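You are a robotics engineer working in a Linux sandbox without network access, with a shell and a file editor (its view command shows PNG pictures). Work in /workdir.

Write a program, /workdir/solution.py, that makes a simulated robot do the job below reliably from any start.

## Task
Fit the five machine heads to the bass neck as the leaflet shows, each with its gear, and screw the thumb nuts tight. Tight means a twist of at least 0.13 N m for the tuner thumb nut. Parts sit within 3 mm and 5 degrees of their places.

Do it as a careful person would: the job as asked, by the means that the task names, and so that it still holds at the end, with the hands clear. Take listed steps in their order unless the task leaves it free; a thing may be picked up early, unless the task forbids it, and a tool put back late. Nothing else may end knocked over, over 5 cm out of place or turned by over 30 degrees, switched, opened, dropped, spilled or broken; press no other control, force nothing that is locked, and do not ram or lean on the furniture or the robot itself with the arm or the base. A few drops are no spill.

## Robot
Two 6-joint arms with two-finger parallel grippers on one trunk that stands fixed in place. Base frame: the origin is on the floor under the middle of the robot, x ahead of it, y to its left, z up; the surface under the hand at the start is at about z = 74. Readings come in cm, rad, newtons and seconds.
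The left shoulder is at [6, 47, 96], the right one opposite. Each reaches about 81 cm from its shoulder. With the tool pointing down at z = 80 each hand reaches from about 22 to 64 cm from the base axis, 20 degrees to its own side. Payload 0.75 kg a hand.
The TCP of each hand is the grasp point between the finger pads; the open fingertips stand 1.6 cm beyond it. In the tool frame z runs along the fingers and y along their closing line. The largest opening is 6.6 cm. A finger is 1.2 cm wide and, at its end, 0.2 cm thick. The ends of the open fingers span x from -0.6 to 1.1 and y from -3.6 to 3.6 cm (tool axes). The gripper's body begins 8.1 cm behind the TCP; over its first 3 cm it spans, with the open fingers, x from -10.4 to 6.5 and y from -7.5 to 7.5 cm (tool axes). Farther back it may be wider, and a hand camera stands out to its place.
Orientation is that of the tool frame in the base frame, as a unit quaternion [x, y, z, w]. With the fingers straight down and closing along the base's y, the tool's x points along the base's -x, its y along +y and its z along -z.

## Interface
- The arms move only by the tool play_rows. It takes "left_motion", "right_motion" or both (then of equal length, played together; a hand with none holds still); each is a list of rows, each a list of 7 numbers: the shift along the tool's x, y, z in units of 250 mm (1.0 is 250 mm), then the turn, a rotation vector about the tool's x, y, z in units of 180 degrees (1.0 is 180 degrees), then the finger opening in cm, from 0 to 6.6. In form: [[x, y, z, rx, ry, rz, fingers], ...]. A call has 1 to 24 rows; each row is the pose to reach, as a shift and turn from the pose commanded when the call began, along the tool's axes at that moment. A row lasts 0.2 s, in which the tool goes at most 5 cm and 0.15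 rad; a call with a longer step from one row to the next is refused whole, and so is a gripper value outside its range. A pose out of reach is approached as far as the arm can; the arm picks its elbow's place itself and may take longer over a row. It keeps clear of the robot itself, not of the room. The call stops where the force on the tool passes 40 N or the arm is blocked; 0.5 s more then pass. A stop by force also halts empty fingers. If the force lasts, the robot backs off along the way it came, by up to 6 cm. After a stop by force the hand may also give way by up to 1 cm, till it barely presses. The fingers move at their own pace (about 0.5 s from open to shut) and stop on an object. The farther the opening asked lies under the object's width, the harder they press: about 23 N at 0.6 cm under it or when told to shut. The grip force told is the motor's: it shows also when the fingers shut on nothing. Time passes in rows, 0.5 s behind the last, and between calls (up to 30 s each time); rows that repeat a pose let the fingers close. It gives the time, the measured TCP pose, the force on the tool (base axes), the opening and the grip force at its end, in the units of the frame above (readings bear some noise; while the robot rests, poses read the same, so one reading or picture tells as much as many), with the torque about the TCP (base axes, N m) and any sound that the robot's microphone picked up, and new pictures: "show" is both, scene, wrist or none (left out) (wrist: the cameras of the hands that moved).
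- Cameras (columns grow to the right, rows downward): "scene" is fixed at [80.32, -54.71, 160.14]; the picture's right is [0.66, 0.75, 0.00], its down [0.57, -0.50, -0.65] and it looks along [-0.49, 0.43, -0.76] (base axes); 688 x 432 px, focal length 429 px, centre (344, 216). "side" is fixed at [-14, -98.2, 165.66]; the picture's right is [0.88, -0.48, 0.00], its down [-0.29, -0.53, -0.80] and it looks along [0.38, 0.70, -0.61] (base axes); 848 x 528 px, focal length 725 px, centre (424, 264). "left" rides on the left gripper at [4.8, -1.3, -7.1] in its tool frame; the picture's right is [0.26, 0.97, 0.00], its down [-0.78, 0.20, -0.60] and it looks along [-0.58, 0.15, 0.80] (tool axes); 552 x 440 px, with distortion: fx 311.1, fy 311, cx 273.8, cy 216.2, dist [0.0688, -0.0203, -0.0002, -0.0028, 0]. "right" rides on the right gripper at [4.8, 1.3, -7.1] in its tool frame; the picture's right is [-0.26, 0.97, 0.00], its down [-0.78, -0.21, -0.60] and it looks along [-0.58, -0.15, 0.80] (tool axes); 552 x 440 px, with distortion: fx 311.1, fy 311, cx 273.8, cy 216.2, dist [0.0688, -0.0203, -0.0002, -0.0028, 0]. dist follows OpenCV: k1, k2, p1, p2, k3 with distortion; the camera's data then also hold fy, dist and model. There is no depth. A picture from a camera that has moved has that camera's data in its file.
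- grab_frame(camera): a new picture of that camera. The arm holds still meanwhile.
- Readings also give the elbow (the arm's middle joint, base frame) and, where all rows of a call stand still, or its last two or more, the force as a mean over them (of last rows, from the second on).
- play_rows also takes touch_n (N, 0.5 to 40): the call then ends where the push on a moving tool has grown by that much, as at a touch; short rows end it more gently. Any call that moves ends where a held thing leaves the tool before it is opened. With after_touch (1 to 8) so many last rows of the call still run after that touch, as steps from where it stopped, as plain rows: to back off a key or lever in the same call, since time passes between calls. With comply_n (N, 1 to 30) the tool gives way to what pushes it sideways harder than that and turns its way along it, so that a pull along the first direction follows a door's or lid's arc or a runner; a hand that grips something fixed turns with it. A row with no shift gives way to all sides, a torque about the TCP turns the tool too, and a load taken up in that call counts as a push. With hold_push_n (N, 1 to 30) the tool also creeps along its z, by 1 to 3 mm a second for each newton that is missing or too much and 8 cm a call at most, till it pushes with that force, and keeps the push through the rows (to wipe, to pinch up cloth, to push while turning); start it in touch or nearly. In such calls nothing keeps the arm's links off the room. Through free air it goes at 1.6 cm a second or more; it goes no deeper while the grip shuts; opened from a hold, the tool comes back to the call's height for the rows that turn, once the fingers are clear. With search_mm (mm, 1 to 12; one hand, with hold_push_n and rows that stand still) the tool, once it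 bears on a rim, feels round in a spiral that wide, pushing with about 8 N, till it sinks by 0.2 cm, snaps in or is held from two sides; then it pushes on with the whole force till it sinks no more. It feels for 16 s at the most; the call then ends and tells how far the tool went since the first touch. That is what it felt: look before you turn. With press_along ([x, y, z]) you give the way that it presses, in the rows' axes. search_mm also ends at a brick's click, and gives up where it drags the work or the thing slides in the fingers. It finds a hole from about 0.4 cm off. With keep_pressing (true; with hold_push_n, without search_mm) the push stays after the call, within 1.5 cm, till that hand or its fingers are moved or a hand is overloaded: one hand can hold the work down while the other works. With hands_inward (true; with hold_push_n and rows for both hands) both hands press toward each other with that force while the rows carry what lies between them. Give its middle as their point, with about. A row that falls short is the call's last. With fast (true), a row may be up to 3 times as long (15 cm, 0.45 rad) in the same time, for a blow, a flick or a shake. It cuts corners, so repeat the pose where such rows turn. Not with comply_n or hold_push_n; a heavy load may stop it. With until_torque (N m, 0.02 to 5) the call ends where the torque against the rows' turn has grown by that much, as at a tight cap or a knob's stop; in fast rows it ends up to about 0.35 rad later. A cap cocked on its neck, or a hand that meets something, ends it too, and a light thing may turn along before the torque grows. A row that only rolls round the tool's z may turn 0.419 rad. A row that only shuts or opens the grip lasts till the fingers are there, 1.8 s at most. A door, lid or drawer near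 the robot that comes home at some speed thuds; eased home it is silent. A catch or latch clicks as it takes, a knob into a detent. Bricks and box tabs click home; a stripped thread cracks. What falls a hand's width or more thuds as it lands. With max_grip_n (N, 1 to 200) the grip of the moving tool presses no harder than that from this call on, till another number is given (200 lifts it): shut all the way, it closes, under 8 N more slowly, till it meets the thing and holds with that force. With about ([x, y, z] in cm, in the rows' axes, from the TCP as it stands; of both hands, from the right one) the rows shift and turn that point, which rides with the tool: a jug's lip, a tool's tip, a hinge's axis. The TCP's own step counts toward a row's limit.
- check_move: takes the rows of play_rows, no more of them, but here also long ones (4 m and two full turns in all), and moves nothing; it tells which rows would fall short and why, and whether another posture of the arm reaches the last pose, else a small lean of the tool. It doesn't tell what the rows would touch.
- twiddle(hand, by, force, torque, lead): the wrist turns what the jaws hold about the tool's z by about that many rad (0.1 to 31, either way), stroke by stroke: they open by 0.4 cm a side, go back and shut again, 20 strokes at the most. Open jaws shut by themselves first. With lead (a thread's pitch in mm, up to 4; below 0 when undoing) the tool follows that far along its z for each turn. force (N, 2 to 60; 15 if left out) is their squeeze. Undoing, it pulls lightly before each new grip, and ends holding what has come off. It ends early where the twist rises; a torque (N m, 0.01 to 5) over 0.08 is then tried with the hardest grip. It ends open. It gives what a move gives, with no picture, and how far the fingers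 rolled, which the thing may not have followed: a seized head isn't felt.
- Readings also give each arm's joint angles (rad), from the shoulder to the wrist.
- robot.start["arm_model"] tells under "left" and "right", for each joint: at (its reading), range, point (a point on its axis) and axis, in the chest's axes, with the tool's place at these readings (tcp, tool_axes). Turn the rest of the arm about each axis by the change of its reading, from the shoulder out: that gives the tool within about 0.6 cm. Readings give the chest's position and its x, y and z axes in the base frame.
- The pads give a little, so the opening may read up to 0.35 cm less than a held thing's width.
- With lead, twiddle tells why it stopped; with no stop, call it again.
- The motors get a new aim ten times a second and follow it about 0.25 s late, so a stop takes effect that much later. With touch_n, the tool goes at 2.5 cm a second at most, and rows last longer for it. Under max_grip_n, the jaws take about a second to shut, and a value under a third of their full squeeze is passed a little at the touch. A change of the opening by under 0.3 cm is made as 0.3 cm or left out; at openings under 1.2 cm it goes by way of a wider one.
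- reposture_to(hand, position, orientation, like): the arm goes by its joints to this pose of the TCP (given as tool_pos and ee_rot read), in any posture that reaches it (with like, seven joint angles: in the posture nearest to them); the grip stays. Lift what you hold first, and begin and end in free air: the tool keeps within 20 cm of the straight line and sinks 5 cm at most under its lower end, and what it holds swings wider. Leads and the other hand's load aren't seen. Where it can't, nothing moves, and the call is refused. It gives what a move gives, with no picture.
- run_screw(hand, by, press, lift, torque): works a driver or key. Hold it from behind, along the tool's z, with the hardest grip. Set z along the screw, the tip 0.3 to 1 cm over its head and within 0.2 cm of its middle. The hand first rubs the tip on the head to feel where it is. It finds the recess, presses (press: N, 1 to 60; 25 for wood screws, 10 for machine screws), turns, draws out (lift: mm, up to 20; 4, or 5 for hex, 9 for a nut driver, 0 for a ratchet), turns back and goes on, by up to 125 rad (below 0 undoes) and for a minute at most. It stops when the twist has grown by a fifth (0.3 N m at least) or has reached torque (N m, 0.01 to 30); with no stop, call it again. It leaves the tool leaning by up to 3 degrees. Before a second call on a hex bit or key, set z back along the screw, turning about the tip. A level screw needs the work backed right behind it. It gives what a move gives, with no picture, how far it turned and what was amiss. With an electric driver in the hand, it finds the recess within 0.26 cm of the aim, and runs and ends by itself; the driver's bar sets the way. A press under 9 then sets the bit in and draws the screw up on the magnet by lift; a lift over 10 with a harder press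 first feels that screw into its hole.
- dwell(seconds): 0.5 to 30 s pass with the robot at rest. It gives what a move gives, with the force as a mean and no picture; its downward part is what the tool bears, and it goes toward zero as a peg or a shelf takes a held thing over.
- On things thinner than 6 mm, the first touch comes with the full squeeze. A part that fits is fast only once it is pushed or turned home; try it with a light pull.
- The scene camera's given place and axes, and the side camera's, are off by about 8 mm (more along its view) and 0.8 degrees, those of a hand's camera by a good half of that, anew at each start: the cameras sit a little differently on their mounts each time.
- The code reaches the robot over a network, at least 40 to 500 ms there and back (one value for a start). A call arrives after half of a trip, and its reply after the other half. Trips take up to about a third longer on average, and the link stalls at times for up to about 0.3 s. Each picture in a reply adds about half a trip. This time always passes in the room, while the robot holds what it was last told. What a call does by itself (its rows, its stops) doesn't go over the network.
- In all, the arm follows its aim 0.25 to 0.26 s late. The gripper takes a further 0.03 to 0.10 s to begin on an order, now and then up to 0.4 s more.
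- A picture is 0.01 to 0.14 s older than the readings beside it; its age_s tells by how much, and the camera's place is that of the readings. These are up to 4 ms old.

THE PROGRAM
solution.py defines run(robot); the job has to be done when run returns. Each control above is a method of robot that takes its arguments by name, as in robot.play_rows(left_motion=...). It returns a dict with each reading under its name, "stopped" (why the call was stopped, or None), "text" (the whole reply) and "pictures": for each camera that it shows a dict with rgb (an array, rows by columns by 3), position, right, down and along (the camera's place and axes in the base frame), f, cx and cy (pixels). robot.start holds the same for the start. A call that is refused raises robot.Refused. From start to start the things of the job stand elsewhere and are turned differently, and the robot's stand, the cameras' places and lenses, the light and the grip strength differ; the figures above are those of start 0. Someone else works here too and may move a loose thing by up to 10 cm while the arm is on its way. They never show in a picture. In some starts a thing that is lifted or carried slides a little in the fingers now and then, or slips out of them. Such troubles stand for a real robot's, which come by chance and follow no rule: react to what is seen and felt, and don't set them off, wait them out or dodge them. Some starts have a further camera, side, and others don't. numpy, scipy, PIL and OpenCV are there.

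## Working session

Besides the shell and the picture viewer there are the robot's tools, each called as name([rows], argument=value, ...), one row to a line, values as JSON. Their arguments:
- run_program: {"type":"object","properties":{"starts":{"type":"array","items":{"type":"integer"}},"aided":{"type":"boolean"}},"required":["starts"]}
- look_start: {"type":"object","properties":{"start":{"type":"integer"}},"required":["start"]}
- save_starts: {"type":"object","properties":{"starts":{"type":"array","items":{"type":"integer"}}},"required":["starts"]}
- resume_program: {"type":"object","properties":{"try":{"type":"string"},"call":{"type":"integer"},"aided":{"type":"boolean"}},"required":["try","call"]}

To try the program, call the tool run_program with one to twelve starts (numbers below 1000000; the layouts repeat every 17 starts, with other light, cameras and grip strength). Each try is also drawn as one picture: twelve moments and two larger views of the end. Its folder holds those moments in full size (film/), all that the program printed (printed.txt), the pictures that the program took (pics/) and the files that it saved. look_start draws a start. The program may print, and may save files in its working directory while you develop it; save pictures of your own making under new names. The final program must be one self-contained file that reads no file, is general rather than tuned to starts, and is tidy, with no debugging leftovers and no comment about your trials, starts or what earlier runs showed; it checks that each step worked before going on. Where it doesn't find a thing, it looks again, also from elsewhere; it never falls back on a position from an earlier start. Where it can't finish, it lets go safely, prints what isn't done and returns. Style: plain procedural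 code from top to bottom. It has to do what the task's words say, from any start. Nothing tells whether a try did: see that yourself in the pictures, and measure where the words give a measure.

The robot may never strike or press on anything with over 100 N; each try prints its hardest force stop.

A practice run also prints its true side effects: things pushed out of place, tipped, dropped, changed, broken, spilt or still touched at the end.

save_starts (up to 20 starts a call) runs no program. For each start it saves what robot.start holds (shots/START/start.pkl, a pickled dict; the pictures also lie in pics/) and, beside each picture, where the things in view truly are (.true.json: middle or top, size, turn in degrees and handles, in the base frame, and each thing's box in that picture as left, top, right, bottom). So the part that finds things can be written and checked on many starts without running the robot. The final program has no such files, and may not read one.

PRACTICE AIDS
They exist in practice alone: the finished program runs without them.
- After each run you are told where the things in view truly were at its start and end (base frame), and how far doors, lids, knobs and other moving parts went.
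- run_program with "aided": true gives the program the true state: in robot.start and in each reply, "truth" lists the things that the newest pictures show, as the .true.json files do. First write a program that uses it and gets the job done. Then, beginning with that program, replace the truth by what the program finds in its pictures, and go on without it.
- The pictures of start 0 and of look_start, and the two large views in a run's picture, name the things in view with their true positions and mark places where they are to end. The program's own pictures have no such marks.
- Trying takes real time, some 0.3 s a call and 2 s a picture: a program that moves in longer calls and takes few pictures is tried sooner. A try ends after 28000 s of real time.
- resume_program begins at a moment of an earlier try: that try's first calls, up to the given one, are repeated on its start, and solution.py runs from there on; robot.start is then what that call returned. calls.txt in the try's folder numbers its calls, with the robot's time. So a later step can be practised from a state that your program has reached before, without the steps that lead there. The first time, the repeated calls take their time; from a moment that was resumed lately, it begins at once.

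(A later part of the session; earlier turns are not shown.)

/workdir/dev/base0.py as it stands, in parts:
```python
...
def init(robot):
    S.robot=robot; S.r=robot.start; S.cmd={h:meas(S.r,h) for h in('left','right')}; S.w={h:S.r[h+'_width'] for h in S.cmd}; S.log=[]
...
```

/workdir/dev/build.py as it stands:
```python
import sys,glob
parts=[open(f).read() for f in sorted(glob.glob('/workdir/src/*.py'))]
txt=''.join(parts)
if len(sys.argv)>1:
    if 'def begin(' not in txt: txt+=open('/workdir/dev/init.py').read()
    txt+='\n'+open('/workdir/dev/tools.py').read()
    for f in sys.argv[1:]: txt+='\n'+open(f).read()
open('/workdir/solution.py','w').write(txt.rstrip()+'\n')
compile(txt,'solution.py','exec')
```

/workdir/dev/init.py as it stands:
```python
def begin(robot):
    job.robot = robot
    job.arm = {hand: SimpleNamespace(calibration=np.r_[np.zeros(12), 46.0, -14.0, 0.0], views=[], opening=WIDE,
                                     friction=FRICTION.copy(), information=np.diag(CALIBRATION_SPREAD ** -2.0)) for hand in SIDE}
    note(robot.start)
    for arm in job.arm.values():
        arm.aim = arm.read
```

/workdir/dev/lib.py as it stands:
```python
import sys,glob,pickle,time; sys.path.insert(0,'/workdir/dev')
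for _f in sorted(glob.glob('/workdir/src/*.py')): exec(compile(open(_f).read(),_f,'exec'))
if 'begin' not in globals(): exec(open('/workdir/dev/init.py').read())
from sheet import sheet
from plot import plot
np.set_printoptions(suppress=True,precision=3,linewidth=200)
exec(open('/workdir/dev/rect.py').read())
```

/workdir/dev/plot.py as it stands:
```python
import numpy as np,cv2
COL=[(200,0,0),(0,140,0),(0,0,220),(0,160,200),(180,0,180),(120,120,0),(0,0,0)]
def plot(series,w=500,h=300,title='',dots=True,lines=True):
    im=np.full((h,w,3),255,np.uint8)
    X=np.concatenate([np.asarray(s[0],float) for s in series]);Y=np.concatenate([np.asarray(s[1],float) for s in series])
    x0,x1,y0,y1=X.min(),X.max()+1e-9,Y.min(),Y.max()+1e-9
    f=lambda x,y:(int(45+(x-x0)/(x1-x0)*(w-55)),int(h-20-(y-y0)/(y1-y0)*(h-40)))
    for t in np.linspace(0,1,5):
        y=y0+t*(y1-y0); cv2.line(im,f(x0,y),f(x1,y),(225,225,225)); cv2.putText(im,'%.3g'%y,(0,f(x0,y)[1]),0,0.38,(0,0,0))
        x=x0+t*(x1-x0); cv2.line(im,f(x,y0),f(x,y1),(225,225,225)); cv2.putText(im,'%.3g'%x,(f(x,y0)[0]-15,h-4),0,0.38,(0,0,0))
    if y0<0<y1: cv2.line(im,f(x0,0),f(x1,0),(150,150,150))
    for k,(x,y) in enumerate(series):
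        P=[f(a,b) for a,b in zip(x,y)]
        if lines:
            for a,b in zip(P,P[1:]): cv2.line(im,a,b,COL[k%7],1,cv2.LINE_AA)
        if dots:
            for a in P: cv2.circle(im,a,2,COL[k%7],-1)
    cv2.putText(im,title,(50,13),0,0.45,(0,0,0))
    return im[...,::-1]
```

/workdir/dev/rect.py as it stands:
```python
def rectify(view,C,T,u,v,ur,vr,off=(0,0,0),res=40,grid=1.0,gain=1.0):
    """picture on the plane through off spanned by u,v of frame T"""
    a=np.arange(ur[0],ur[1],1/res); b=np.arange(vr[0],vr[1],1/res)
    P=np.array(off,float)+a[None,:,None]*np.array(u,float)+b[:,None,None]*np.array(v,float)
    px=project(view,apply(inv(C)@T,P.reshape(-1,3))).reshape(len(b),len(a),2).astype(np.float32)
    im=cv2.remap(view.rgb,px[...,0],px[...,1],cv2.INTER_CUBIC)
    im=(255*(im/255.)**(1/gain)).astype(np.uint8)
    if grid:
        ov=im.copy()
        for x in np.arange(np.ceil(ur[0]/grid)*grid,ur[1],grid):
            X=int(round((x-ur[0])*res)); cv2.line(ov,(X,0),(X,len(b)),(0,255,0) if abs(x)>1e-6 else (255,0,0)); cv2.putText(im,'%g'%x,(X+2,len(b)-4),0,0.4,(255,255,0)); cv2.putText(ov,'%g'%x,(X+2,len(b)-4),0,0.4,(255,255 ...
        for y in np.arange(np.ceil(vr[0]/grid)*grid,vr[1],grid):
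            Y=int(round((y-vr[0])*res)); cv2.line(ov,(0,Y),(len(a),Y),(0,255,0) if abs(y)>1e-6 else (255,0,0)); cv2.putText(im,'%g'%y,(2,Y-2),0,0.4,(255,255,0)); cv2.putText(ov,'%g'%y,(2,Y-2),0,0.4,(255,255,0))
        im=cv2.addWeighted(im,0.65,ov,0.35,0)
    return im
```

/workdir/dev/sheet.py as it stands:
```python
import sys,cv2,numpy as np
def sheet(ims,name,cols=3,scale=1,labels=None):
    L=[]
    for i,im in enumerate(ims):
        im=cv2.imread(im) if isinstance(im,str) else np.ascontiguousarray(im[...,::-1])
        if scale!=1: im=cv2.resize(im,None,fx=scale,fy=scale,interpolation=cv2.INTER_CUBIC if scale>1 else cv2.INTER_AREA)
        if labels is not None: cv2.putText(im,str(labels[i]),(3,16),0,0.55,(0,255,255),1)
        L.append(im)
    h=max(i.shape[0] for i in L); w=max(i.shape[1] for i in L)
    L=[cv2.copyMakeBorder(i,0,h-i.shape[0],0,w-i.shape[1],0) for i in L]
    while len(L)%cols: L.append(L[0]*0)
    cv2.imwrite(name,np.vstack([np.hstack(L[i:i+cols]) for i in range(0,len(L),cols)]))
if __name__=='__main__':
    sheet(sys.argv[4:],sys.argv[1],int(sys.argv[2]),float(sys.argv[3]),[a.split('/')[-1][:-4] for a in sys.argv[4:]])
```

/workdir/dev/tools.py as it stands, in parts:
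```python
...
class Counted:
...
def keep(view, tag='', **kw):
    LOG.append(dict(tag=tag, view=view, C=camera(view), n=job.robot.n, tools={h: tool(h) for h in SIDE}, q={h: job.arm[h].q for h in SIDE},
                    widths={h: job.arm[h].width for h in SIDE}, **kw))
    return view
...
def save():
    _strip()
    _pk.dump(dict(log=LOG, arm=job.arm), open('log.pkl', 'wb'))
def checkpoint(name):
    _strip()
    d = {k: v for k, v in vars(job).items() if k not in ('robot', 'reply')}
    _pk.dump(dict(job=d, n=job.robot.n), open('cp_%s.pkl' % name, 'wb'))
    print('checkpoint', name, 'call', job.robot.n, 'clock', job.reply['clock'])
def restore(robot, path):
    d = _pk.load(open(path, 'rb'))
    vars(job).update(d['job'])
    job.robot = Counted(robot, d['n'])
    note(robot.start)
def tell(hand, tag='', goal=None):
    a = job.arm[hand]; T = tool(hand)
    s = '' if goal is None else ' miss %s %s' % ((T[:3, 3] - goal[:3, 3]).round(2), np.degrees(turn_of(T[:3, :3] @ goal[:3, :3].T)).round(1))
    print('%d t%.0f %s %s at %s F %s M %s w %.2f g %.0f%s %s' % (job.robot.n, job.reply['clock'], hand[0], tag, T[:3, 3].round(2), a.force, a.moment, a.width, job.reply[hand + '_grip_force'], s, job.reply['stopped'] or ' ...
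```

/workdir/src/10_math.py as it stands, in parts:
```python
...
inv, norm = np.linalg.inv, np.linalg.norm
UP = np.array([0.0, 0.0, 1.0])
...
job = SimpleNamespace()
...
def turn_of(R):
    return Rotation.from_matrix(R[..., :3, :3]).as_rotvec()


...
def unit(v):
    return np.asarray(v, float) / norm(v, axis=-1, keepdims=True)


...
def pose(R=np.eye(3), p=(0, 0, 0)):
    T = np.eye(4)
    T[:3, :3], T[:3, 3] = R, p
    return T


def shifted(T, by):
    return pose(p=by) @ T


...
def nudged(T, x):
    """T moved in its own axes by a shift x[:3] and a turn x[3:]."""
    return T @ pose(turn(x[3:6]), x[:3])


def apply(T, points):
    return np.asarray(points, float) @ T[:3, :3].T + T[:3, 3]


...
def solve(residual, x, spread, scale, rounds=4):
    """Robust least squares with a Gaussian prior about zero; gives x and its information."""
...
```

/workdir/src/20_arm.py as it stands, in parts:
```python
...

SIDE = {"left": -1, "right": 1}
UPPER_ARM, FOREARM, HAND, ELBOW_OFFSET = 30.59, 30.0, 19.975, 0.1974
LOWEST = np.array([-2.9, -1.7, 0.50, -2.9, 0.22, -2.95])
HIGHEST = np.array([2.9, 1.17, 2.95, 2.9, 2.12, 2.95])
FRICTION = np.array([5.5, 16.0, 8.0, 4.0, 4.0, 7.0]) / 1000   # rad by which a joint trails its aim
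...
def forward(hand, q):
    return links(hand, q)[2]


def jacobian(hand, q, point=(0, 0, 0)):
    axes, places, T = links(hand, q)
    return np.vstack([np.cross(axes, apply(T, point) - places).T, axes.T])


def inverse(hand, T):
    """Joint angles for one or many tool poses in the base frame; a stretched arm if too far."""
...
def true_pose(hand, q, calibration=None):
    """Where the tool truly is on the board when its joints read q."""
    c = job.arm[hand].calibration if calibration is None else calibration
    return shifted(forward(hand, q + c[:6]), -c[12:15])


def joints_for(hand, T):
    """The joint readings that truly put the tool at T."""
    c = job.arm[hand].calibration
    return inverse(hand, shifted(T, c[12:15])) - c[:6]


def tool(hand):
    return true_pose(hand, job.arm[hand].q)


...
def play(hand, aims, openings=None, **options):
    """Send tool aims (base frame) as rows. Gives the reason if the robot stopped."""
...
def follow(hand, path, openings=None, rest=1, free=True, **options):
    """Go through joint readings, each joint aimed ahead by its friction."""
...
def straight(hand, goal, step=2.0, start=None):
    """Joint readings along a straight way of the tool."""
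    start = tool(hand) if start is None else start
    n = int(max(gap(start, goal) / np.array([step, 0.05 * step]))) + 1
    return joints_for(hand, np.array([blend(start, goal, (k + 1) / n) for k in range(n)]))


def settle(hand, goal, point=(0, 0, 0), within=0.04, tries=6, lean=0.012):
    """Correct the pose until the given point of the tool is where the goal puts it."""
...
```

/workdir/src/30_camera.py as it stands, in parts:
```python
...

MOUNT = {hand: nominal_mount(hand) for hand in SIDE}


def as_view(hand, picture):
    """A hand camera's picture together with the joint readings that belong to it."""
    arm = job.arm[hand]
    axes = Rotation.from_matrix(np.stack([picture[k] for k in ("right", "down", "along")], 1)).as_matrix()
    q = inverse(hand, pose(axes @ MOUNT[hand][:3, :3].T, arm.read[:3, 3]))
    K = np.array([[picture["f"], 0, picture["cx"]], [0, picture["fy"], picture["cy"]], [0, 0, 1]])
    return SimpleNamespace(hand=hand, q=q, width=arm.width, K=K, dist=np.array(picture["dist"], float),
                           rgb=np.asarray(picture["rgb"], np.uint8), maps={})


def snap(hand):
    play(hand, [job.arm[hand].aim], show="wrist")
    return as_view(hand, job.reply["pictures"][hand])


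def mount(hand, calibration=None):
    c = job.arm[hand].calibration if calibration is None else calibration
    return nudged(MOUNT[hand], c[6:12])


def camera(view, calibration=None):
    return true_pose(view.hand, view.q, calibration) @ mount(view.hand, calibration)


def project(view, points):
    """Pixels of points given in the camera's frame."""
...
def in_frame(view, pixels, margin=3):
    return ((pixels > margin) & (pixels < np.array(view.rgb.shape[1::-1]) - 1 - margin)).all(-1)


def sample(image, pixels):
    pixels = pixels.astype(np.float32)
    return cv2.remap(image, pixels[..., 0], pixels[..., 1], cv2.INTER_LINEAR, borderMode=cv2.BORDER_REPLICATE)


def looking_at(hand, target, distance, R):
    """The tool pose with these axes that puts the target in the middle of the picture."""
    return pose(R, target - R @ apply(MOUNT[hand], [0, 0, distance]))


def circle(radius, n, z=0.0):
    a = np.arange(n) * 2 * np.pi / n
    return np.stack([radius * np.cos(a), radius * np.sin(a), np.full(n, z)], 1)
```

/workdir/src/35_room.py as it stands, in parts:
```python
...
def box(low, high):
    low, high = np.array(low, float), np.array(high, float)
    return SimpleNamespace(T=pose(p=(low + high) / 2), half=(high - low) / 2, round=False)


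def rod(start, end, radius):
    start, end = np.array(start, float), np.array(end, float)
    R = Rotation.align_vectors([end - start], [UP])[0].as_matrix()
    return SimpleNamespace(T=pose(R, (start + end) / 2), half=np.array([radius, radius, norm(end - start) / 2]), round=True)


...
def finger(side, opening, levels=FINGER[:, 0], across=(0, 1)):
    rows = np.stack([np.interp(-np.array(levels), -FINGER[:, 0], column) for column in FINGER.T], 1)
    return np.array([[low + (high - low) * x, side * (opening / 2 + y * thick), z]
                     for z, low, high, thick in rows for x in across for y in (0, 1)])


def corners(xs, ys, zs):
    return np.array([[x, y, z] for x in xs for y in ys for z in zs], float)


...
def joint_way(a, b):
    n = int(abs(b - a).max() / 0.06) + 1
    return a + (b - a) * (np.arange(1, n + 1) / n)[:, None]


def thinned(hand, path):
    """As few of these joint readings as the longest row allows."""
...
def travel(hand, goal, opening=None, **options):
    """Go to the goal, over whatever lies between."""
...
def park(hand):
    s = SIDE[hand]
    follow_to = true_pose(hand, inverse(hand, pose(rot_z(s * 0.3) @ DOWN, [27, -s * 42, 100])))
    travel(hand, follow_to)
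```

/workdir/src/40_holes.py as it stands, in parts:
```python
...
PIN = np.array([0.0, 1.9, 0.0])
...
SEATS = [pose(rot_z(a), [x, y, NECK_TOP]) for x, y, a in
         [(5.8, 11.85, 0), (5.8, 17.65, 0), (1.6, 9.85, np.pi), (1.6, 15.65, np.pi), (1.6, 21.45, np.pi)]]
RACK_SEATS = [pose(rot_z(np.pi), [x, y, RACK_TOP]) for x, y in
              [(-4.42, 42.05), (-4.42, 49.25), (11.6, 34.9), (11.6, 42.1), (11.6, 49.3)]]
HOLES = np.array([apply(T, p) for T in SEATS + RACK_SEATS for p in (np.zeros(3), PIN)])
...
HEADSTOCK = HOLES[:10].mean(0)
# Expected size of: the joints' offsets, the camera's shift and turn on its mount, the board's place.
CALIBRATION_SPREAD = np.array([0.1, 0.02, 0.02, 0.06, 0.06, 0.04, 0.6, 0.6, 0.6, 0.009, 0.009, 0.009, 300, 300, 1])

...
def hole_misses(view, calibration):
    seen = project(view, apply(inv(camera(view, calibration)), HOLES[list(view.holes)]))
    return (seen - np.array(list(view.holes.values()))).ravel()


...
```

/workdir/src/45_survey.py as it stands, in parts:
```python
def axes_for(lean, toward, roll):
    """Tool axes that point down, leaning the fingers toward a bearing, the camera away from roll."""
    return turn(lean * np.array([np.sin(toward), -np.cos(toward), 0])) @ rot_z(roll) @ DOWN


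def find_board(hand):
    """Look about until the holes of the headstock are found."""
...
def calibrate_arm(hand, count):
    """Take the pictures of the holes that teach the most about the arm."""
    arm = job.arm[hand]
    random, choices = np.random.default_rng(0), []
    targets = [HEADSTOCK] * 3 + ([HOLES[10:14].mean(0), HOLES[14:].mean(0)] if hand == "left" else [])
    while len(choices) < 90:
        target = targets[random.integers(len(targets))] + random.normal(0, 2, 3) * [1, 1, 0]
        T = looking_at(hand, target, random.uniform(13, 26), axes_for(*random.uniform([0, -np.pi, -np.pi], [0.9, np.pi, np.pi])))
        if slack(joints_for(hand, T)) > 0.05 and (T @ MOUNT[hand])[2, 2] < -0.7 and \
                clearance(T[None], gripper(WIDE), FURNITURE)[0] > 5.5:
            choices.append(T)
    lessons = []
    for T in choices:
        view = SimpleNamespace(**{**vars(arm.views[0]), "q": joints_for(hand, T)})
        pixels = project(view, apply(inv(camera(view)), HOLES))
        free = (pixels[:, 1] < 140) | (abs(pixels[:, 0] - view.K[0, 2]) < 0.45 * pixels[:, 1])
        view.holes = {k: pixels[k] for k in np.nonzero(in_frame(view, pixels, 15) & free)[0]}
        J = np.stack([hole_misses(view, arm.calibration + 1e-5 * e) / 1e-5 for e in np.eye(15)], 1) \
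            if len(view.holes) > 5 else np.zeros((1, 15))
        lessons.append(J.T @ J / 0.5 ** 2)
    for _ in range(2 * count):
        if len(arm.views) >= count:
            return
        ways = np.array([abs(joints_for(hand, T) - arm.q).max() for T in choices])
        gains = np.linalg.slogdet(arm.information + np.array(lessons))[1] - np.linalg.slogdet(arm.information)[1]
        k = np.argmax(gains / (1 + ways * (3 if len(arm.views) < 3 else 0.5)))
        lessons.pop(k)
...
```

```bash
cd /workdir && python3 - <<'E'
s=open('src/30_camera.py').read()
s=s.replace('''    return SimpleNamespace(hand=hand, q=q, width=arm.width, K=K, dist=np.array(picture["dist"], float),
                           rgb=np.asarray(picture["rgb"], np.uint8), maps={})
''','''    rgb = np.asarray(picture["rgb"], np.uint8)
    red, blue = tints(cv2.resize(rgb, None, fx=0.2, fy=0.2, interpolation=cv2.INTER_AREA))
    mat = (red > 0.4) & (abs(blue) < 0.22)
    if mat.mean() > 0.1:
        arm.casts.append([np.median(red[mat]) - MAT_TINT[0], 0, np.median(blue[mat]) - MAT_TINT[1]])
    return SimpleNamespace(hand=hand, q=q, width=arm.width, K=K, dist=np.array(picture["dist"], float), rgb=rgb, maps={},
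                           gains=np.exp(-np.median(arm.casts[-15:], 0)).astype(np.float32),
                           other=(job.arm[OTHER[hand]].q, job.arm[OTHER[hand]].width))
''')
s=s.replace('''def as_view(''','''MAT_TINT = (0.65, -0.08)


def tints(rgb):
    """How much redder and how much bluer than green each pixel is."""
    level = np.log(rgb.astype(np.float32) + 6)
    return level[..., 0] - level[..., 1], level[..., 2] - level[..., 1]


def as_view(''').replace("for hand in SIDE}\n\n\nMAT_TINT","for hand in SIDE}\nMAT_TINT")
open('src/30_camera.py','w').write(s)
s=open('src/20_arm.py').read()
s=s.replace('SIDE = {"left": -1, "right": 1}\n','SIDE = {"left": -1, "right": 1}\nOTHER = {"left": "right", "right": "left"}\n')
open('src/20_arm.py','w').write(s)
s=open('src/40_holes.py').read()
s=s.replace("""# Expected size of: the joints' offsets, the camera's shift and turn on its mount, the board's place.
CALIBRATION_SPREAD = np.array([0.1, 0.02, 0.02, 0.06, 0.06, 0.04, 0.6, 0.6, 0.6, 0.009, 0.009, 0.009, 300, 300, 1])""",
"""# Expected size of: the joints' offsets, the camera's shift and turn on its mount, the board's place,
# and the shift of the racks against the neck.
CALIBRATION_SPREAD = np.array([0.1, 0.02, 0.02, 0.06, 0.06, 0.04, 0.6, 0.6, 0.6, 0.009, 0.009, 0.009, 300, 300, 1, 0.15, 0.15, 0.05])""")
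s=s.replace("""    seen = project(view, apply(inv(camera(view, calibration)), HOLES[list(view.holes)]))""","""    k = np.array(list(view.holes))
    seen = project(view, apply(inv(camera(view, calibration)), HOLES[k] + (k >= 10)[:, None] * calibration[15:18]))""")
open('src/40_holes.py','w').write(s)
s=open('src/45_survey.py').read()
s=s.replace("np.eye(15)","np.eye(18)").replace("np.zeros((1, 15))","np.zeros((1, 18))")
s=s.replace('targets = [HEADSTOCK] * 3 + (','targets = [HEADSTOCK] * 6 + (')
open('src/45_survey.py','w').write(s)
s=open('dev/init.py').read()
s=s.replace("46.0, -14.0, 0.0]","46.0, -14.0, np.zeros(4)]").replace("views=[],","views=[], casts=[np.zeros(3)],")
open('dev/init.py','w').write(s)
E
cat > src/50_shapes.py <<'E'
# ---------------------------------------------------------------- the parts and their outlines in a picture

def drum(radius, low, high, at=(0, 0), n=24):
    return np.vstack([circle(radius, n, low), circle(radius, n, high)]) + [*at, 0]


def head_pieces():
    """A machine head as convex pieces: z along its stud, x toward its paddle, the origin under its plate."""
    ring = drum(0.42, 0, 0.17, n=12)
    plate = np.vstack([ring + [x, y, 0] for x in (-1.12, 1.12) for y in (-1.03, 2.11)])
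    paddle = np.vstack([drum(0.94, -0.18, 0.18, n=32), drum(1, -0.09, 0.09, n=32)])
    a = np.arctan2(paddle[:, 1], paddle[:, 0])
    paddle[:, :2] *= (1 - 0.035 * np.cos(3 * a) - 0.013 * np.cos(5 * a))[:, None] * [1.527, 1.675]
    return [plate, np.vstack([drum(0.69, -3.01, 0), circle(0.62, 24, -3.08)]), drum(0.33, 0.17, 0.82), drum(0.21, 0.82, 1.5),
            drum(0.17, -0.54, 0, PIN[:2]), paddle + [5.35, 1.94, 0.69],
            drum(0.39, -1.23, 1.23, (1.94, 0.69))[:, [2, 0, 1]], drum(0.27, 1.47, 4.0, (1.94, 0.69))[:, [2, 0, 1]],
            corners((1.23, 1.47), (1.53, 2.35), (0.17, 1.16)), corners((-1.47, -1.23), (1.53, 2.35), (0.17, 1.16))]


HEAD = SimpleNamespace(pieces=head_pieces(), look="metal", middle=np.array([2.0, 1.0, 0.0]), solids=[
    box([-1.54, -1.45, 0], [1.54, 2.53, 0.18]), rod([0, 0, -3.2], [0, 0, 0], 0.7), rod([0, 0, 0], [0, 0, 1.6], 0.35),
    box([-1.48, 1.53, 0], [1.48, 2.35, 1.17]), rod([1.4, 1.94, 0.7], [4, 1.94, 0.7], 0.27),
    rod([5.3, 1.94, 0.5], [5.3, 1.94, 0.9], 1.68), rod([0, 1.9, -0.6], [0, 1.9, 0], 0.2)])
GEAR = SimpleNamespace(pieces=[drum(1.31, 0, 0.7, n=40)], look="brass", middle=np.array([0, 0, 0.35]),
                       solids=[rod([0, 0, 0], [0, 0, 0.7], 1.36)])
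NUT = SimpleNamespace(pieces=[np.vstack([drum(0.885, 0, 0.95, n=32), circle(0.78, 32, 1.1)])], look="black",
                      middle=np.array([0, 0, 0.55]), solids=[rod([0, 0, 0], [0, 0, 1.1], 0.9)])
# Colour differences count in full at an edge; brightness, which highlights spoil, counts a little.
EDGE_COLOURS = {"metal": np.float32([[1, -0.5, 0.08], [-1, -0.5, 0.08], [0, 0.95, 0.05]]),
                "brass": np.float32([[0.3, -0.5, 0.1], [-0.3, -0.5, 0.1], [0, 1.0, 0.05]]),
                "black": np.float32([[0.6, 0, 0], [0, 0.6, 0], [0, 0, 0.4]])}


def hull_mask(view, hulls):
    mask = np.zeros(view.rgb.shape[:2], np.uint8)
    for hull in hulls:
        cv2.fillConvexPoly(mask, np.round(np.clip(hull, -3000, 3000) * 16).astype(np.int32), 1, shift=4)
    return mask


def hidden(view):
    """The pixels that the fingers of either hand cover."""
    if "hidden" not in view.maps:
        levels, hulls = np.r_[1.62, np.arange(1, -6.1, -0.5)], []
        other = inv(camera(view)) @ true_pose(OTHER[view.hand], view.other[0])
        for M, width in [(inv(mount(view.hand)), view.width)] + [(other, view.other[1])] * int(other[2, 3] > 5):
            for side in (-1, 1):
                pixels = project(view, apply(M, finger(side, width, levels, (0, 0.5, 1))))
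                pixels = pixels.reshape(len(levels), -1, 2).astype(np.float32)
                hulls += [cv2.convexHull(np.vstack(pixels[k:k + 2]))[:, 0] for k in range(len(levels) - 1)]
        view.maps["hidden"] = cv2.dilate(hull_mask(view, hulls), np.ones((7, 7), np.uint8))
    return view.maps["hidden"]


def likeness(view, look):
    """For each pixel, 0 to 1: how much it looks like bright metal, brass or black plastic."""
    if look not in view.maps:
        rgb = cv2.GaussianBlur(view.rgb * view.gains, (0, 0), 0.7)
        red, blue = tints(rgb)
        green = rgb[..., 1]
        if look == "metal":
            like = np.exp(-0.5 * (np.where(red > 0, red / 0.25, red / 0.1) ** 2 + (np.minimum(blue - 0.03, 0) / 0.1) ** 2))
        elif look == "brass":
            like = np.maximum(np.clip((-blue - 0.25) / 0.25, 0, 1), np.clip((green - 225) / 20, 0, 1))
        else:
            like = np.clip((0.5 - red) / 0.25, 0, 1) * np.clip((150 - green) / 40, 0, 1) * np.clip((red + 0.14) / 0.08, 0, 1)
            like = np.maximum(like * np.clip((blue + 0.25) / 0.1, 0, 1), np.clip((50 - rgb.max(2)) / 20, 0, 1))
        view.maps[look] = like.astype(np.float32)
    return view.maps[look]


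def outline(view, M, shape, spacing=2.5):
    """The visible outline of a part at M in the camera's frame: its points, their pixels and normals."""
    hulls, rows = [], []
    for piece in shape.pieces:
        pixels = project(view, apply(M, piece))
        order = cv2.convexHull(pixels.astype(np.float32), returnPoints=False)[:, 0]
        loop = np.r_[order, order[0]]
        sides = np.diff(pixels[loop], axis=0) + 1e-9
        length = np.r_[0, np.cumsum(norm(sides, axis=1))]
        at = np.arange(spacing / 2, min(length[-1], 2000), spacing)
        k = np.searchsorted(length, at) - 1
        share = ((at - length[k]) / (length[k + 1] - length[k]))[:, None]
        rows.append(np.c_[piece[loop[k]] * (1 - share) + piece[loop[k + 1]] * share, unit(sides[k][:, ::-1] * [1, -1])])
        hulls.append(pixels[order])
    rows = np.vstack(rows)
    pixels = project(view, apply(M, rows[:, :3]))
    beside = pixels + 2.2 * rows[:, 3:]
    seen = in_frame(view, beside)
    x, y = np.round(beside[seen]).astype(int).T
    seen[seen] = (hull_mask(view, hulls) | hidden(view))[y, x] == 0
    return rows[seen, :3], pixels[seen], rows[seen, 3:]


def edges(view, look, pixels, normals, reach):
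    """How far along each normal the part's edge lies, and how clear it is."""
    if "edge " + look not in view.maps:
        view.maps["edge " + look] = (view.rgb * view.gains) @ EDGE_COLOURS[look]
    steps = np.arange(-reach - 2, reach + 2.1, 0.5)
    lines = pixels[:, None] + steps[:, None] * normals[:, None]
    colour, like, at = sample(view.maps["edge " + look], lines), sample(likeness(view, look), lines), steps[4:-4]
    change = norm(colour[:, 5:-3] - colour[:, 3:-5], axis=2)
    merit = np.sqrt(change) * np.maximum(like[:, :-8] - like[:, 8:] + 0.15, 0.02) * np.exp(-0.5 * (at / reach) ** 2)
    change *= abs(at - at[merit.argmax(1)][:, None]) < 1.3
    w = np.maximum(change - change.max(1, keepdims=True) / 2, 0) + 1e-9
    return (w * at).sum(1) / w.sum(1), np.clip(merit.max(1) / 2, 0, 1)


def fit(shape, sights, T, spread, reaches):
    """Fit a part's pose to sights, each a view with the pose of T's frame in its camera.

    Gives the pose, the share of the outline that lies on an edge, and the outline's length.
    """
    x, share, length = np.zeros(6), 0.0, 0
    for reach in reaches:
        found = []
        for view, M in sights:
            points, pixels, normals = outline(view, M @ nudged(T, x), shape, max(2.0, reach / 2))
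            if len(points):
                offset, weight = edges(view, shape.look, pixels, normals, reach)
                found.append((view, M, points, pixels + offset[:, None] * normals, normals, weight))
        if not found:
            return T, 0.0, 0

        def misses(y):
            P = nudged(T, y)
            return np.concatenate([((project(view, apply(M @ P, points)) - goal) * normals).sum(1) * weight
                                   for view, M, points, goal, normals, weight in found])

        x = solve(misses, x, spread, max(reach / 5, 0.5), 2)[0]
        weight = np.concatenate([f[5] for f in found])
        share, length = np.mean(weight * (abs(misses(x)) < 1.2 * weight)), len(weight)
    return nudged(T, x), float(share), length


def on_board(views):
    return [(view, inv(camera(view))) for view in views]


def in_hand(views):
    return [(view, inv(mount(view.hand))) for view in views]


E
cat >> dev/rect.py <<'E'
def draw(view,M,shape,scale=3,pad=15,label=None,full=False):
    _,px,_=outline(view,M,shape,4)
    if full or not len(px): lo=np.zeros(2,int); hi=np.array([552,440])
    else: lo=np.maximum(px.min(0).astype(int)-pad,0); hi=px.max(0).astype(int)+pad
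    im=cv2.resize(view.rgb[lo[1]:hi[1],lo[0]:hi[0]],None,fx=scale,fy=scale,interpolation=cv2.INTER_CUBIC)
    for p in px: cv2.circle(im,tuple(((p-lo+0.5)*scale*16-8).astype(int)),14,(0,255,0),-1,cv2.LINE_AA,4)
    return im
E
cat > exp/e1.py <<'E'
def run(robot):
    begin(Counted(robot))
    try:
        park('left')
        for hand in ('right','left'):
            find_board(hand)
            calibrate_arm(hand, 11 if hand=='right' else 13)
            a=job.arm[hand]
            print(a.calibration, '\n res', [round(float(hole_misses(v,a.calibration).std()),2) for v in a.views], [len(v.holes) for v in a.views])
            if hand=='right':
                park(hand)
        checkpoint('cal')
    finally:
        save()
E
python3 dev/build.py exp/e1.py
```

```text
(no output)
```

run_program(starts=[9])

```text
start 9: the program ran to its end; ended at 109 s after 55 calls; force stops 0; side effects: none; picture: runs/010_start9/film.png
truly, at the start (base frame, cm): machine head middle [62.2, 44.7, 75.2], turned 29.0 degrees; tuner gear middle [41.9, -16.0, 76.4], turned -90.0 degrees; machine head middle [57.4, 28.2, 77.9], turned -90.0 degrees; tuner gear middle [41.9, -21.6, 76.4], turned -90.0 degrees; machine head middle [57.4, 21.0, 77.9], turned -90.0 degrees; tuner gear middle [41.9, -27.2, 76.4], turned -90.0 degrees; machine head middle [44.0, 46.0, 75.2], turned 58.0 degrees; tuner gear middle [41.9, -32.8, 76.4], turned -90.0 degrees; machine head middle [40.8, 21.9, 76.5], turned -149.0 degrees; tuner gear middle [41.9, -38.4, 76.4], turned -90.0 degrees; tuner thumb nut middle [59.9, -5.3, 75.8], turned -117.0 degrees; tuner thumb nut middle [43.1, -10.2, 75.8], turned -81.0 degrees; tuner thumb nut middle [41.3, -2.0, 75.8], turned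 147.0 degrees; tuner thumb nut middle [56.3, -27.4, 75.8], turned -75.0 degrees; tuner thumb nut middle [37.8, -45.0, 75.8], turned 66.0 degrees; neck work board middle [48.1, -12.5, 76.3], turned -90.0 degrees
truly, at the end (base frame, cm): machine head middle [62.2, 44.7, 75.2], turned 29.0 degrees; tuner gear middle [41.9, -16.0, 76.4], turned -90.0 degrees; machine head middle [57.4, 28.2, 77.9], turned -90.0 degrees; tuner gear middle [41.9, -21.6, 76.4], turned -90.0 degrees; machine head middle [57.4, 21.0, 77.9], turned -90.0 degrees; tuner gear middle [41.9, -27.2, 76.4], turned -90.0 degrees; machine head middle [44.0, 46.0, 75.2], turned 58.0 degrees; tuner gear middle [41.9, -32.8, 76.4], turned -90.0 degrees; machine head middle [40.8, 21.9, 76.5], turned -149.0 degrees; tuner gear middle [41.9, -38.4, 76.4], turned -90.0 degrees; tuner thumb nut middle [59.9, -5.3, 75.8], turned -117.0 degrees; tuner thumb nut middle [43.1, -10.2, 75.8], turned -81.0 degrees; tuner thumb nut middle [41.3, -2.0, 75.8], turned 147.0 degrees; tuner thumb nut middle [56.3, -27.4, 75.8], turned -75.0 degrees; tuner thumb nut middle [37.8, -45.0, 75.8], turned 66.0 degrees; bass neck middle [51.8, -25.9, 77.9], turned -90.0 degrees
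[ -0.018  -0.007  -0.002   0.047   0.006   0.011   0.211   0.122  -1.178  -0.001   0.008   0.006  48.563 -12.685   0.269   0.      0.      0.   ] 
 res [0.12, 0.12, 0.14, 0.09, 0.16, 0.08, 0.13, 0.2, 0.1, 0.11, 0.1] [7, 9, 9, 9, 8, 9, 9, 8, 9, 9, 9]
[ -0.002   0.007  -0.004   0.001  -0.011  -0.033  -0.052  -0.198  -0.272  -0.009  -0.002   0.001  48.684 -12.754  -0.195   0.109   0.016  -0.028] 
 res [0.1, 0.1, 0.1, 0.21, 0.12, 0.29, 0.28, 0.12, 0.13, 0.16, 0.12, 0.17, 0.1] [8, 10, 10, 11, 4, 7, 7, 4, 10, 9, 6, 9, 7]
checkpoint cal call 55 clock 109.1
```

```bash
cd /workdir && cat >> dev/tools.py <<'E'
TIP = np.array([0.39, 0.0, 1.62])
def pinch(R, point, depth):
    """tool pose: the fingertips' lowest corner is depth under point, and the pads cover the point"""
    up = R.T @ UP
    lean = np.arctan2(abs(up[0]), -up[2]); side = -np.sign(up[0]) if abs(up[0]) > 1e-6 else 1.0
    corner = TIP + [0.51 * side, 0, 0]
    flat = unit((R[:, 0] * side) * [1, 1, 0])
    return pose(R, np.asarray(point) - depth * UP + flat * 0.51 * np.cos(2 * lean) - R @ corner)
def grip(hand, opening, rows=2, **kw):
    play(hand, [job.arm[hand].aim] * rows, opening, **kw)
def look_from(hand, target, dist, lean, toward, roll, tag=''):
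    T = looking_at(hand, np.array(target, float), dist, axes_for(lean, toward, roll))
    travel(hand, T)
    return keep(snap(hand), tag)
E
cat > exp/e3.py <<'E'
def run(robot):
    restore(robot,'/workdir/runs/010_start9/cp_cal.pkl')
    h='left'; arm=job.arm[h]
    try:
        H=RACK_SEATS[2]
        vs=[look_from(h,apply(H,HEAD.middle),14,0.25,-0.3,roll,'rack') for roll in (-1.2,0.6)]
        H,share,n=fit(HEAD,on_board(vs),H,[.3,.3,.3,.05,.05,.05],[8,5,3,2]); print(H,share,n)
        R=axes_for(0.3,0,0)
        point=apply(H,[0,1.0,0.7]); G=pinch(R,point,0.38); print(G, joints_for(h,G))
        pad=apply(inv(G),point)
        travel(h,shifted(G,3*UP),4.0); tell(h,'above',shifted(G,3*UP))
        for dz in (1.5,0.6,0):
            follow(h,straight(h,shifted(G,dz*UP),0.4),rest=2); tell(h,'down',shifted(G,dz*UP))
            k=settle(h,shifted(G,dz*UP),pad); tell(h,'settled %d'%k,shifted(G,dz*UP))
        keep(snap(h),'open',H=H)
        grip(h,0.0,4); tell(h,'grip',G); print(job.reply['text'][-300:])
        keep(snap(h),'shut',H=H)
        job.held=inv(tool(h))@H
        for dz in (1,2,3,4.5):
            follow(h,straight(h,shifted(G,dz*UP),0.3),rest=2); tell(h,'up',shifted(G,dz*UP))
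        v=keep(snap(h),'held',held=job.held)
        X,share,n=fit(HEAD,in_hand([v]),job.held,[.2,.2,.2,.1,.1,.1],[10,6,4,3,2]); D=inv(job.held)@X; print('in hand',D[:3,3],np.degrees(turn_of(D)),share,n)
        job.held=X
        travel(h,shifted(SEATS[4],6*UP)@inv(X)); v=keep(snap(h),'held',held=X)
        X,share,n=fit(HEAD,in_hand([v]),job.held,[.2,.2,.2,.1,.1,.1],[10,6,4,3,2]); D=inv(job.held)@X; print('in hand',D[:3,3],np.degrees(turn_of(D)),share,n)
        checkpoint('held')
    finally:
        save()
E
python3 dev/build.py exp/e3.py
```

```text
(no output)
```

resume_program(try="010_start9", call=55)

```text
start 9: the program ran to its end; ended at 169 s after 37 calls; force stops 0; side effects: machine head is still touched; machine head does not stay where it was left; picture: runs/011_start9/film.png
truly, at the start (base frame, cm): machine head middle [62.2, 44.7, 75.2], turned 29.0 degrees; tuner gear middle [41.9, -16.0, 76.4], turned -90.0 degrees; machine head middle [57.4, 28.2, 77.9], turned -90.0 degrees; tuner gear middle [41.9, -21.6, 76.4], turned -90.0 degrees; machine head middle [57.4, 21.0, 77.9], turned -90.0 degrees; tuner gear middle [41.9, -27.2, 76.4], turned -90.0 degrees; machine head middle [44.0, 46.0, 75.2], turned 58.0 degrees; tuner gear middle [41.9, -32.8, 76.4], turned -90.0 degrees; machine head middle [40.8, 21.9, 76.5], turned -149.0 degrees; tuner gear middle [41.9, -38.4, 76.4], turned -90.0 degrees; tuner thumb nut middle [59.9, -5.3, 75.8], turned -117.0 degrees; tuner thumb nut middle [43.1, -10.2, 75.8], turned -81.0 degrees; tuner thumb nut middle [41.3, -2.0, 75.8], turned 147.0 degrees; tuner thumb nut middle [56.3, -27.4, 75.8], turned -75.0 degrees; tuner thumb nut middle [37.8, -45.0, 75.8], turned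 66.0 degrees; neck work board middle [48.1, -12.5, 76.3], turned -90.0 degrees
truly, at the end (base frame, cm): machine head middle [62.2, 44.7, 75.2], turned 29.0 degrees; tuner gear middle [41.9, -16.0, 76.4], turned -90.0 degrees; machine head middle [57.4, 28.2, 77.9], turned -90.0 degrees; tuner gear middle [41.9, -21.6, 76.4], turned -90.0 degrees; machine head middle [47.2, 7.3, 84.2], turned -90.0 degrees; tuner gear middle [41.9, -27.2, 76.4], turned -90.0 degrees; machine head middle [44.0, 46.0, 75.2], turned 58.0 degrees; tuner gear middle [41.9, -32.8, 76.4], turned -90.0 degrees; machine head middle [40.8, 21.9, 76.5], turned -149.0 degrees; tuner gear middle [41.9, -38.4, 76.4], turned -90.0 degrees; tuner thumb nut middle [59.9, -5.3, 75.8], turned -117.0 degrees; tuner thumb nut middle [43.1, -10.2, 75.8], turned -81.0 degrees; tuner thumb nut middle [41.3, -2.0, 75.8], turned 148.0 degrees; tuner thumb nut middle [56.3, -27.4, 75.8], turned -75.0 degrees; tuner thumb nut middle [37.8, -45.0, 75.8], turned 66.0 degrees; neck work board middle [48.1, -12.5, 76.3], turned -90.0 degrees
[[-1.    -0.002  0.014 11.636]
 [ 0.002 -1.    -0.009 34.942]
 [ 0.014 -0.009  1.    78.693]
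 [ 0.     0.     0.     1.   ]] 0.7765668986850588 581
[[-0.955  0.     0.296 11.604]
 [ 0.     1.     0.    33.936]
 [-0.296  0.    -0.955 80.818]
 [ 0.     0.     0.     1.   ]] [ 0.492  0.869  1.07  -0.174  0.951  0.607]
61 t128 l above at [11.61 34.15 83.73] F [-13.6   6.5   1.9] M [-0.15  0.01  0.12] w 4.00 g 0 miss [ 0.01  0.21 -0.09] [-0.2 -0.1  0.3] 
62 t130 l down at [11.65 33.91 82.32] F [1.4 0.1 3.7] M [ 0.04  0.15 -0.05] w 4.00 g 0 miss [ 0.05 -0.03 -0.  ] [-0.1 -0.2  0.2] 
68 t137 l settled 6 at [11.67 33.78 82.34] F [-0.3 -0.9  3.4] M [0.13 0.09 0.05] w 4.00 g 0 miss [ 0.07 -0.16  0.02] [-0.3 -0.1 -0.1] 
69 t138 l down at [11.57 33.85 81.29] F [-2.8  0.7  3. ] M [0.05 0.16 0.01] w 4.00 g 0 miss [-0.04 -0.08 -0.13] [ 0.   0.3 -0.2] 
75 t145 l settled 6 at [11.76 33.83 81.62] F [ 1.3  0.6 -4.7] M [-0.05  0.04  0.11] w 4.00 g 0 miss [ 0.15 -0.11  0.2 ] [-0.  -0.4 -0.4] 
76 t146 l down at [11.53 33.84 80.7 ] F [ 1.5 -0.9  3. ] M [ 0.09  0.09 -0.1 ] w 4.00 g 0 miss [-0.07 -0.09 -0.12] [-0.2 -0.1  0.3] 
82 t153 l settled 6 at [11.74 33.87 81.04] F [ 8.7 -5.6 -4.9] M [ 0.14  0.08 -0.09] w 4.00 g 0 miss [ 0.13 -0.06  0.22] [-0.4 -0.2  0.3] 
84 t156 l grip at [11.8  33.95 81.1 ] F [ 9.8 -5.4 -0.4] M [ 0.09  0.04 -0.12] w 2.58 g 33 miss [0.19 0.02 0.28] [-0.5 -0.3  0.5] 
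th: 6.61
right_grip_force: 0.1
right_joint angles: [0.204, -0.487, 0.0, 2.232, 0.023, 1.381, -0.086]
right_elbow: [-2.59, -48.8, 125.31]
left joints allow a turn about the tool's z of: [3.665, -2.443]
chest position: [0.0, -0.01, 96.02]
chest axes: [[1.0, 0.0, 0.0], [0.0, 1.0, 0.0], [0.0, 0.0, 1.0]]
86 t158 l up at [11.65 33.96 81.67] F [10.6 -5.1 -6.3] M [-0.21 -0.09  0.08] w 2.55 g 33 miss [ 0.05  0.02 -0.15] [ 0.2 -0.2 -0.3] 
87 t160 l up at [11.42 34.02 82.69] F [ 9.5 -4.7 -6.5] M [-0.05 -0.1   0.06] w 2.44 g 33 miss [-0.19  0.08 -0.13] [0.1 0.5 0.2] 
88 t162 l up at [11.45 34.06 83.57] F [-0.3  0.1 -6.4] M [-0.06 -0.1   0.08] w 2.44 g 33 miss [-0.15  0.12 -0.25] [0.2 0.6 0. ] 
89 t164 l up at [11.62 33.86 85.38] F [ 0.4 -0.6 -5.9] M [ 0.02 -0.14  0.09] w 2.44 g 33 miss [ 0.01 -0.07  0.06] [ 0.   0.1 -0.2] 
in hand [-0.241 -0.047 -0.132] [ 2.805  6.701 -0.284] 0.7623628460075796 284
in hand [ 0.021 -0.023 -0.047] [ 1.23  -0.309  0.246] 0.8174648817565096 284
checkpoint held call 92 clock 169.2
```

```bash
cd /workdir && python3 - <<'E'
exec(open('/workdir/dev/lib.py').read())
d=pickle.load(open('runs/011_start9/log.pkl','rb')); L=d['log']; job.arm=d['arm']
ims=[]
for e in L[2:]:
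    v=e['view']
    M=inv(e['C'])@e['H'] if 'H' in e else inv(mount('left'))@fit(HEAD,in_hand([v]),e['held'],[.2,.2,.2,.1,.1,.1],[10,6,4,3,2])[0]
    ims.append(draw(v,M,HEAD,1.4,full=True))
sheet(ims,'v/a.png',2)
E
```

```text
(no output)
```

View /workdir/v/a.png

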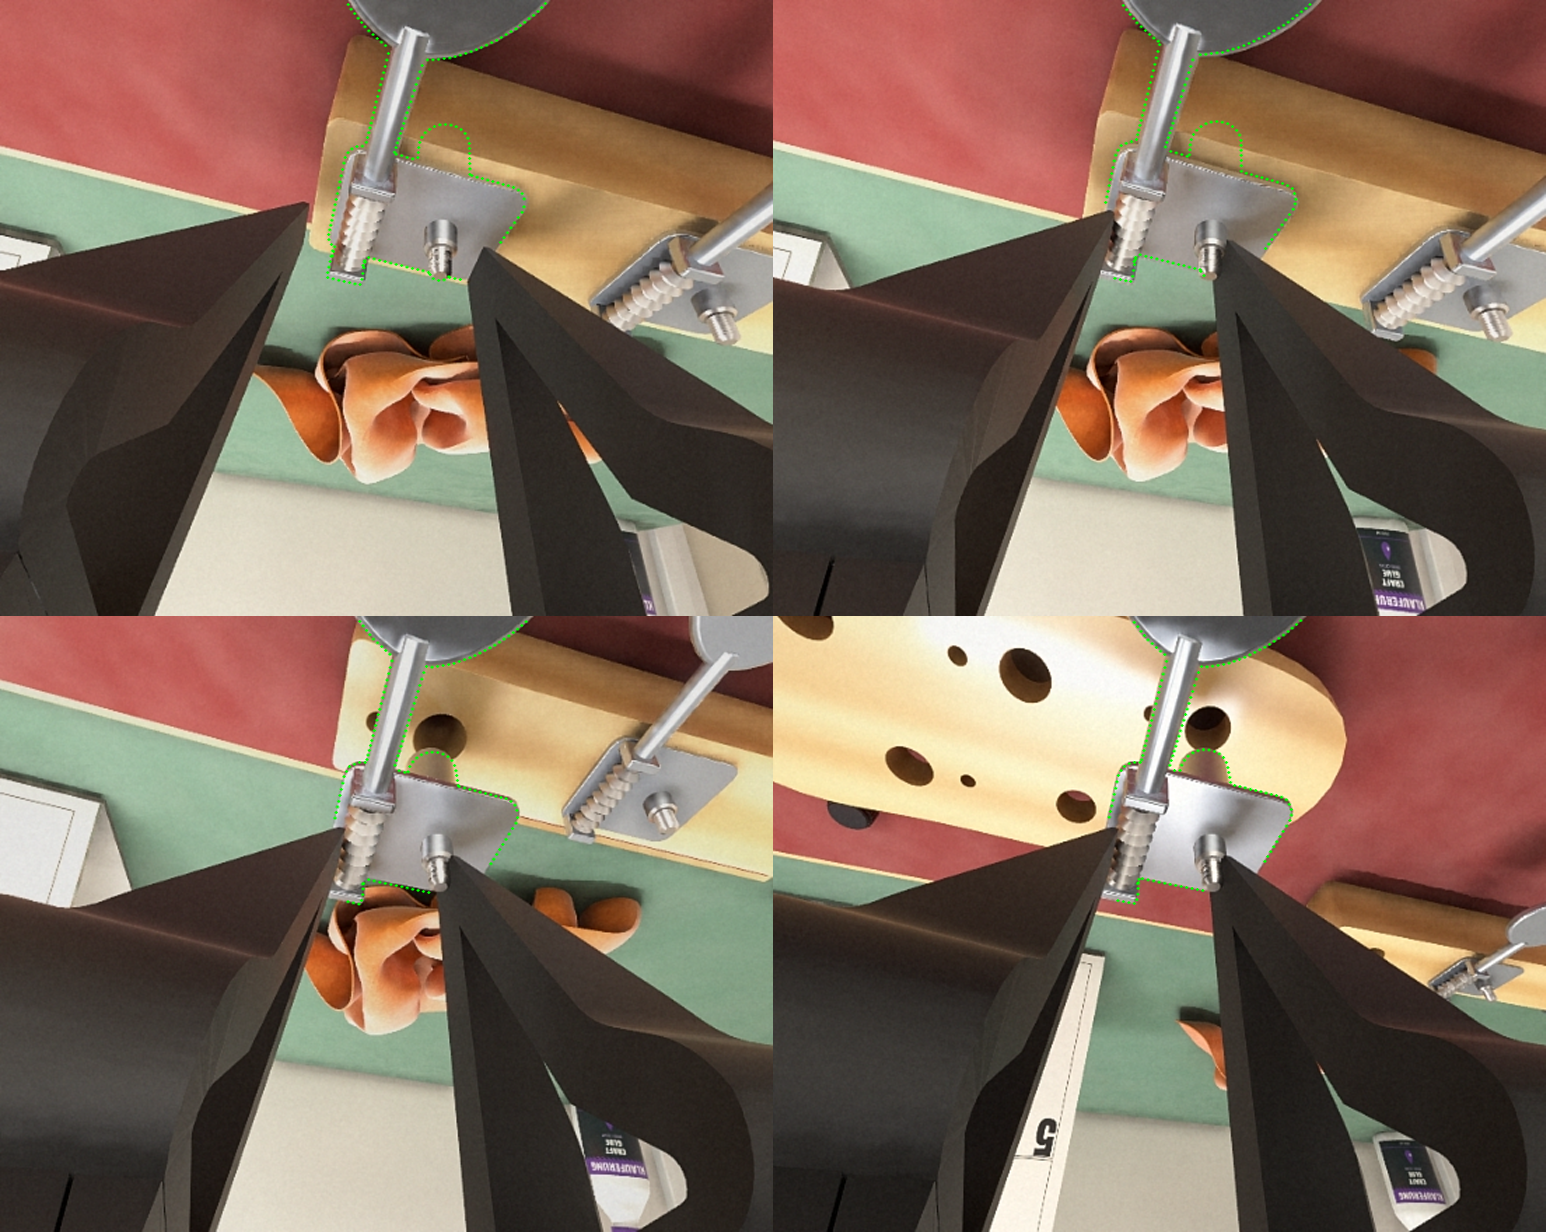

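```bash
cd /workdir && cat > exp/e4.py <<'E'
def run(robot):
    restore(robot,'/workdir/runs/010_start9/cp_cal.pkl')
    h='left'; arm=job.arm[h]
    # true aim is unknown after the hack: reset by a forced stop-free trick (use reading + learned offset)
    G=pose(axes_for(0.3,0,0),[1.6,21,88]); q0=joints_for(h,G)
    follow(h,thinned(h,joint_way(arm.q,q0)),free=False)
    rec=[]
    def go(qa,rows=1,tag='',ramp=1):
        a0=inverse(h,arm.aim)
        play(h,[forward(h,a0+(qa-a0)*(k+1)/ramp) for k in range(ramp)]+[forward(h,qa)]*(rows-1))
        rec.append(dict(tag=tag,aim=qa.copy(),q=arm.q.copy(),t=job.reply['clock'],F=np.r_[arm.force,arm.moment],rows=rows,ramp=ramp))
    rnd=np.random.default_rng(1)
    d=np.array([1,1,1,1.5,1.5,2])*0.002
    for rows in (1,4):
        qa=inverse(h,arm.aim)
        for sgn in (1,-1):
            for k in range(26):
                qa=qa+sgn*d; go(qa,rows,'stair%d'%rows)
    for k in range(6): go(qa,5,'rest')
    for k in range(60):
        step=rnd.choice([-1,0,1],6)*rnd.uniform(0,0.006,6)
        way=np.sign(step); way[abs(arm.q-q0)>0.02]=-np.sign(arm.q-q0)[abs(arm.q-q0)>0.02]
        if k==0: bias=qa-arm.q+FRICTION
        qa=arm.q+bias+way*(abs(step)+FRICTION*0.85); go(qa,2,'jump')
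        go(qa,2,'wait')
    _pk.dump(rec,open('rec.pkl','wb'))
E
python3 dev/build.py exp/e4.py
```

```text
(no output)
```

resume_program(try="010_start9", call=55)

```text
start 9: the program ran to its end; ended at 377 s after 232 calls; force stops 0; side effects: none; picture: runs/012_start9/film.png
truly, at the start (base frame, cm): machine head middle [62.2, 44.7, 75.2], turned 29.0 degrees; tuner gear middle [41.9, -16.0, 76.4], turned -90.0 degrees; machine head middle [57.4, 28.2, 77.9], turned -90.0 degrees; tuner gear middle [41.9, -21.6, 76.4], turned -90.0 degrees; machine head middle [57.4, 21.0, 77.9], turned -90.0 degrees; tuner gear middle [41.9, -27.2, 76.4], turned -90.0 degrees; machine head middle [44.0, 46.0, 75.2], turned 58.0 degrees; tuner gear middle [41.9, -32.8, 76.4], turned -90.0 degrees; machine head middle [40.8, 21.9, 76.5], turned -149.0 degrees; tuner gear middle [41.9, -38.4, 76.4], turned -90.0 degrees; tuner thumb nut middle [59.9, -5.3, 75.8], turned -117.0 degrees; tuner thumb nut middle [43.1, -10.2, 75.8], turned -81.0 degrees; tuner thumb nut middle [41.3, -2.0, 75.8], turned 147.0 degrees; tuner thumb nut middle [56.3, -27.4, 75.8], turned -75.0 degrees; tuner thumb nut middle [37.8, -45.0, 75.8], turned 66.0 degrees; neck work board middle [48.1, -12.5, 76.3], turned -90.0 degrees
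truly, at the end (base frame, cm): machine head middle [62.2, 44.7, 75.2], turned 29.0 degrees; tuner gear middle [41.9, -16.0, 76.4], turned -90.0 degrees; machine head middle [57.4, 28.2, 77.9], turned -90.0 degrees; tuner gear middle [41.9, -21.6, 76.4], turned -90.0 degrees; machine head middle [57.4, 21.0, 77.9], turned -90.0 degrees; tuner gear middle [41.9, -27.2, 76.4], turned -90.0 degrees; machine head middle [44.0, 46.0, 75.2], turned 58.0 degrees; tuner gear middle [41.9, -32.8, 76.4], turned -90.0 degrees; machine head middle [40.8, 21.9, 76.5], turned -149.0 degrees; tuner gear middle [41.9, -38.4, 76.4], turned -90.0 degrees; tuner thumb nut middle [59.9, -5.3, 75.8], turned -117.0 degrees; tuner thumb nut middle [43.1, -10.2, 75.8], turned -81.0 degrees; tuner thumb nut middle [41.3, -2.0, 75.8], turned 147.0 degrees; tuner thumb nut middle [56.3, -27.4, 75.8], turned -75.0 degrees; tuner thumb nut middle [37.8, -45.0, 75.8], turned 66.0 degrees; neck work board middle [48.1, -12.5, 76.3], turned -90.0 degrees
```

```bash
cd /workdir; python3 - <<'E'
exec(open('/workdir/dev/lib.py').read())
rec=pickle.load(open('runs/012_start9/rec.pkl','rb'))
A=np.array([r['aim'] for r in rec])*1e3;Q=np.array([r['q'] for r in rec])*1e3;tag=np.array([r['tag'] for r in rec])
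tau=np.array([jacobian('left',r['q']).T@(r['F']*[.01,.01,.01,1,1,1]) for r in rec])
ims=[]
for j in range(6):
    ims.append(plot([(A[tag==t,j]-A[0,j],Q[tag==t,j]-A[0,j]) for t in('stair1','stair4','rest')],320,260,'q vs aim %d'%j))
for j in range(6):
    ims.append(plot([((A-Q)[:,j],tau[:,j])],320,260,'tau vs aim-q',lines=False))
k=np.nonzero(tag=='jump')[0]
for j in range(6):
    ims.append(plot([(A[k,j]-Q[k-1,j],Q[k,j]-Q[k-1,j]),(A[k,j]-Q[k-1,j],Q[k+1,j]-Q[k,j])],320,260,'dq vs aim-q0',lines=False))
sheet(ims,'v/a.png',6)
E
```

```text
(no output)
```

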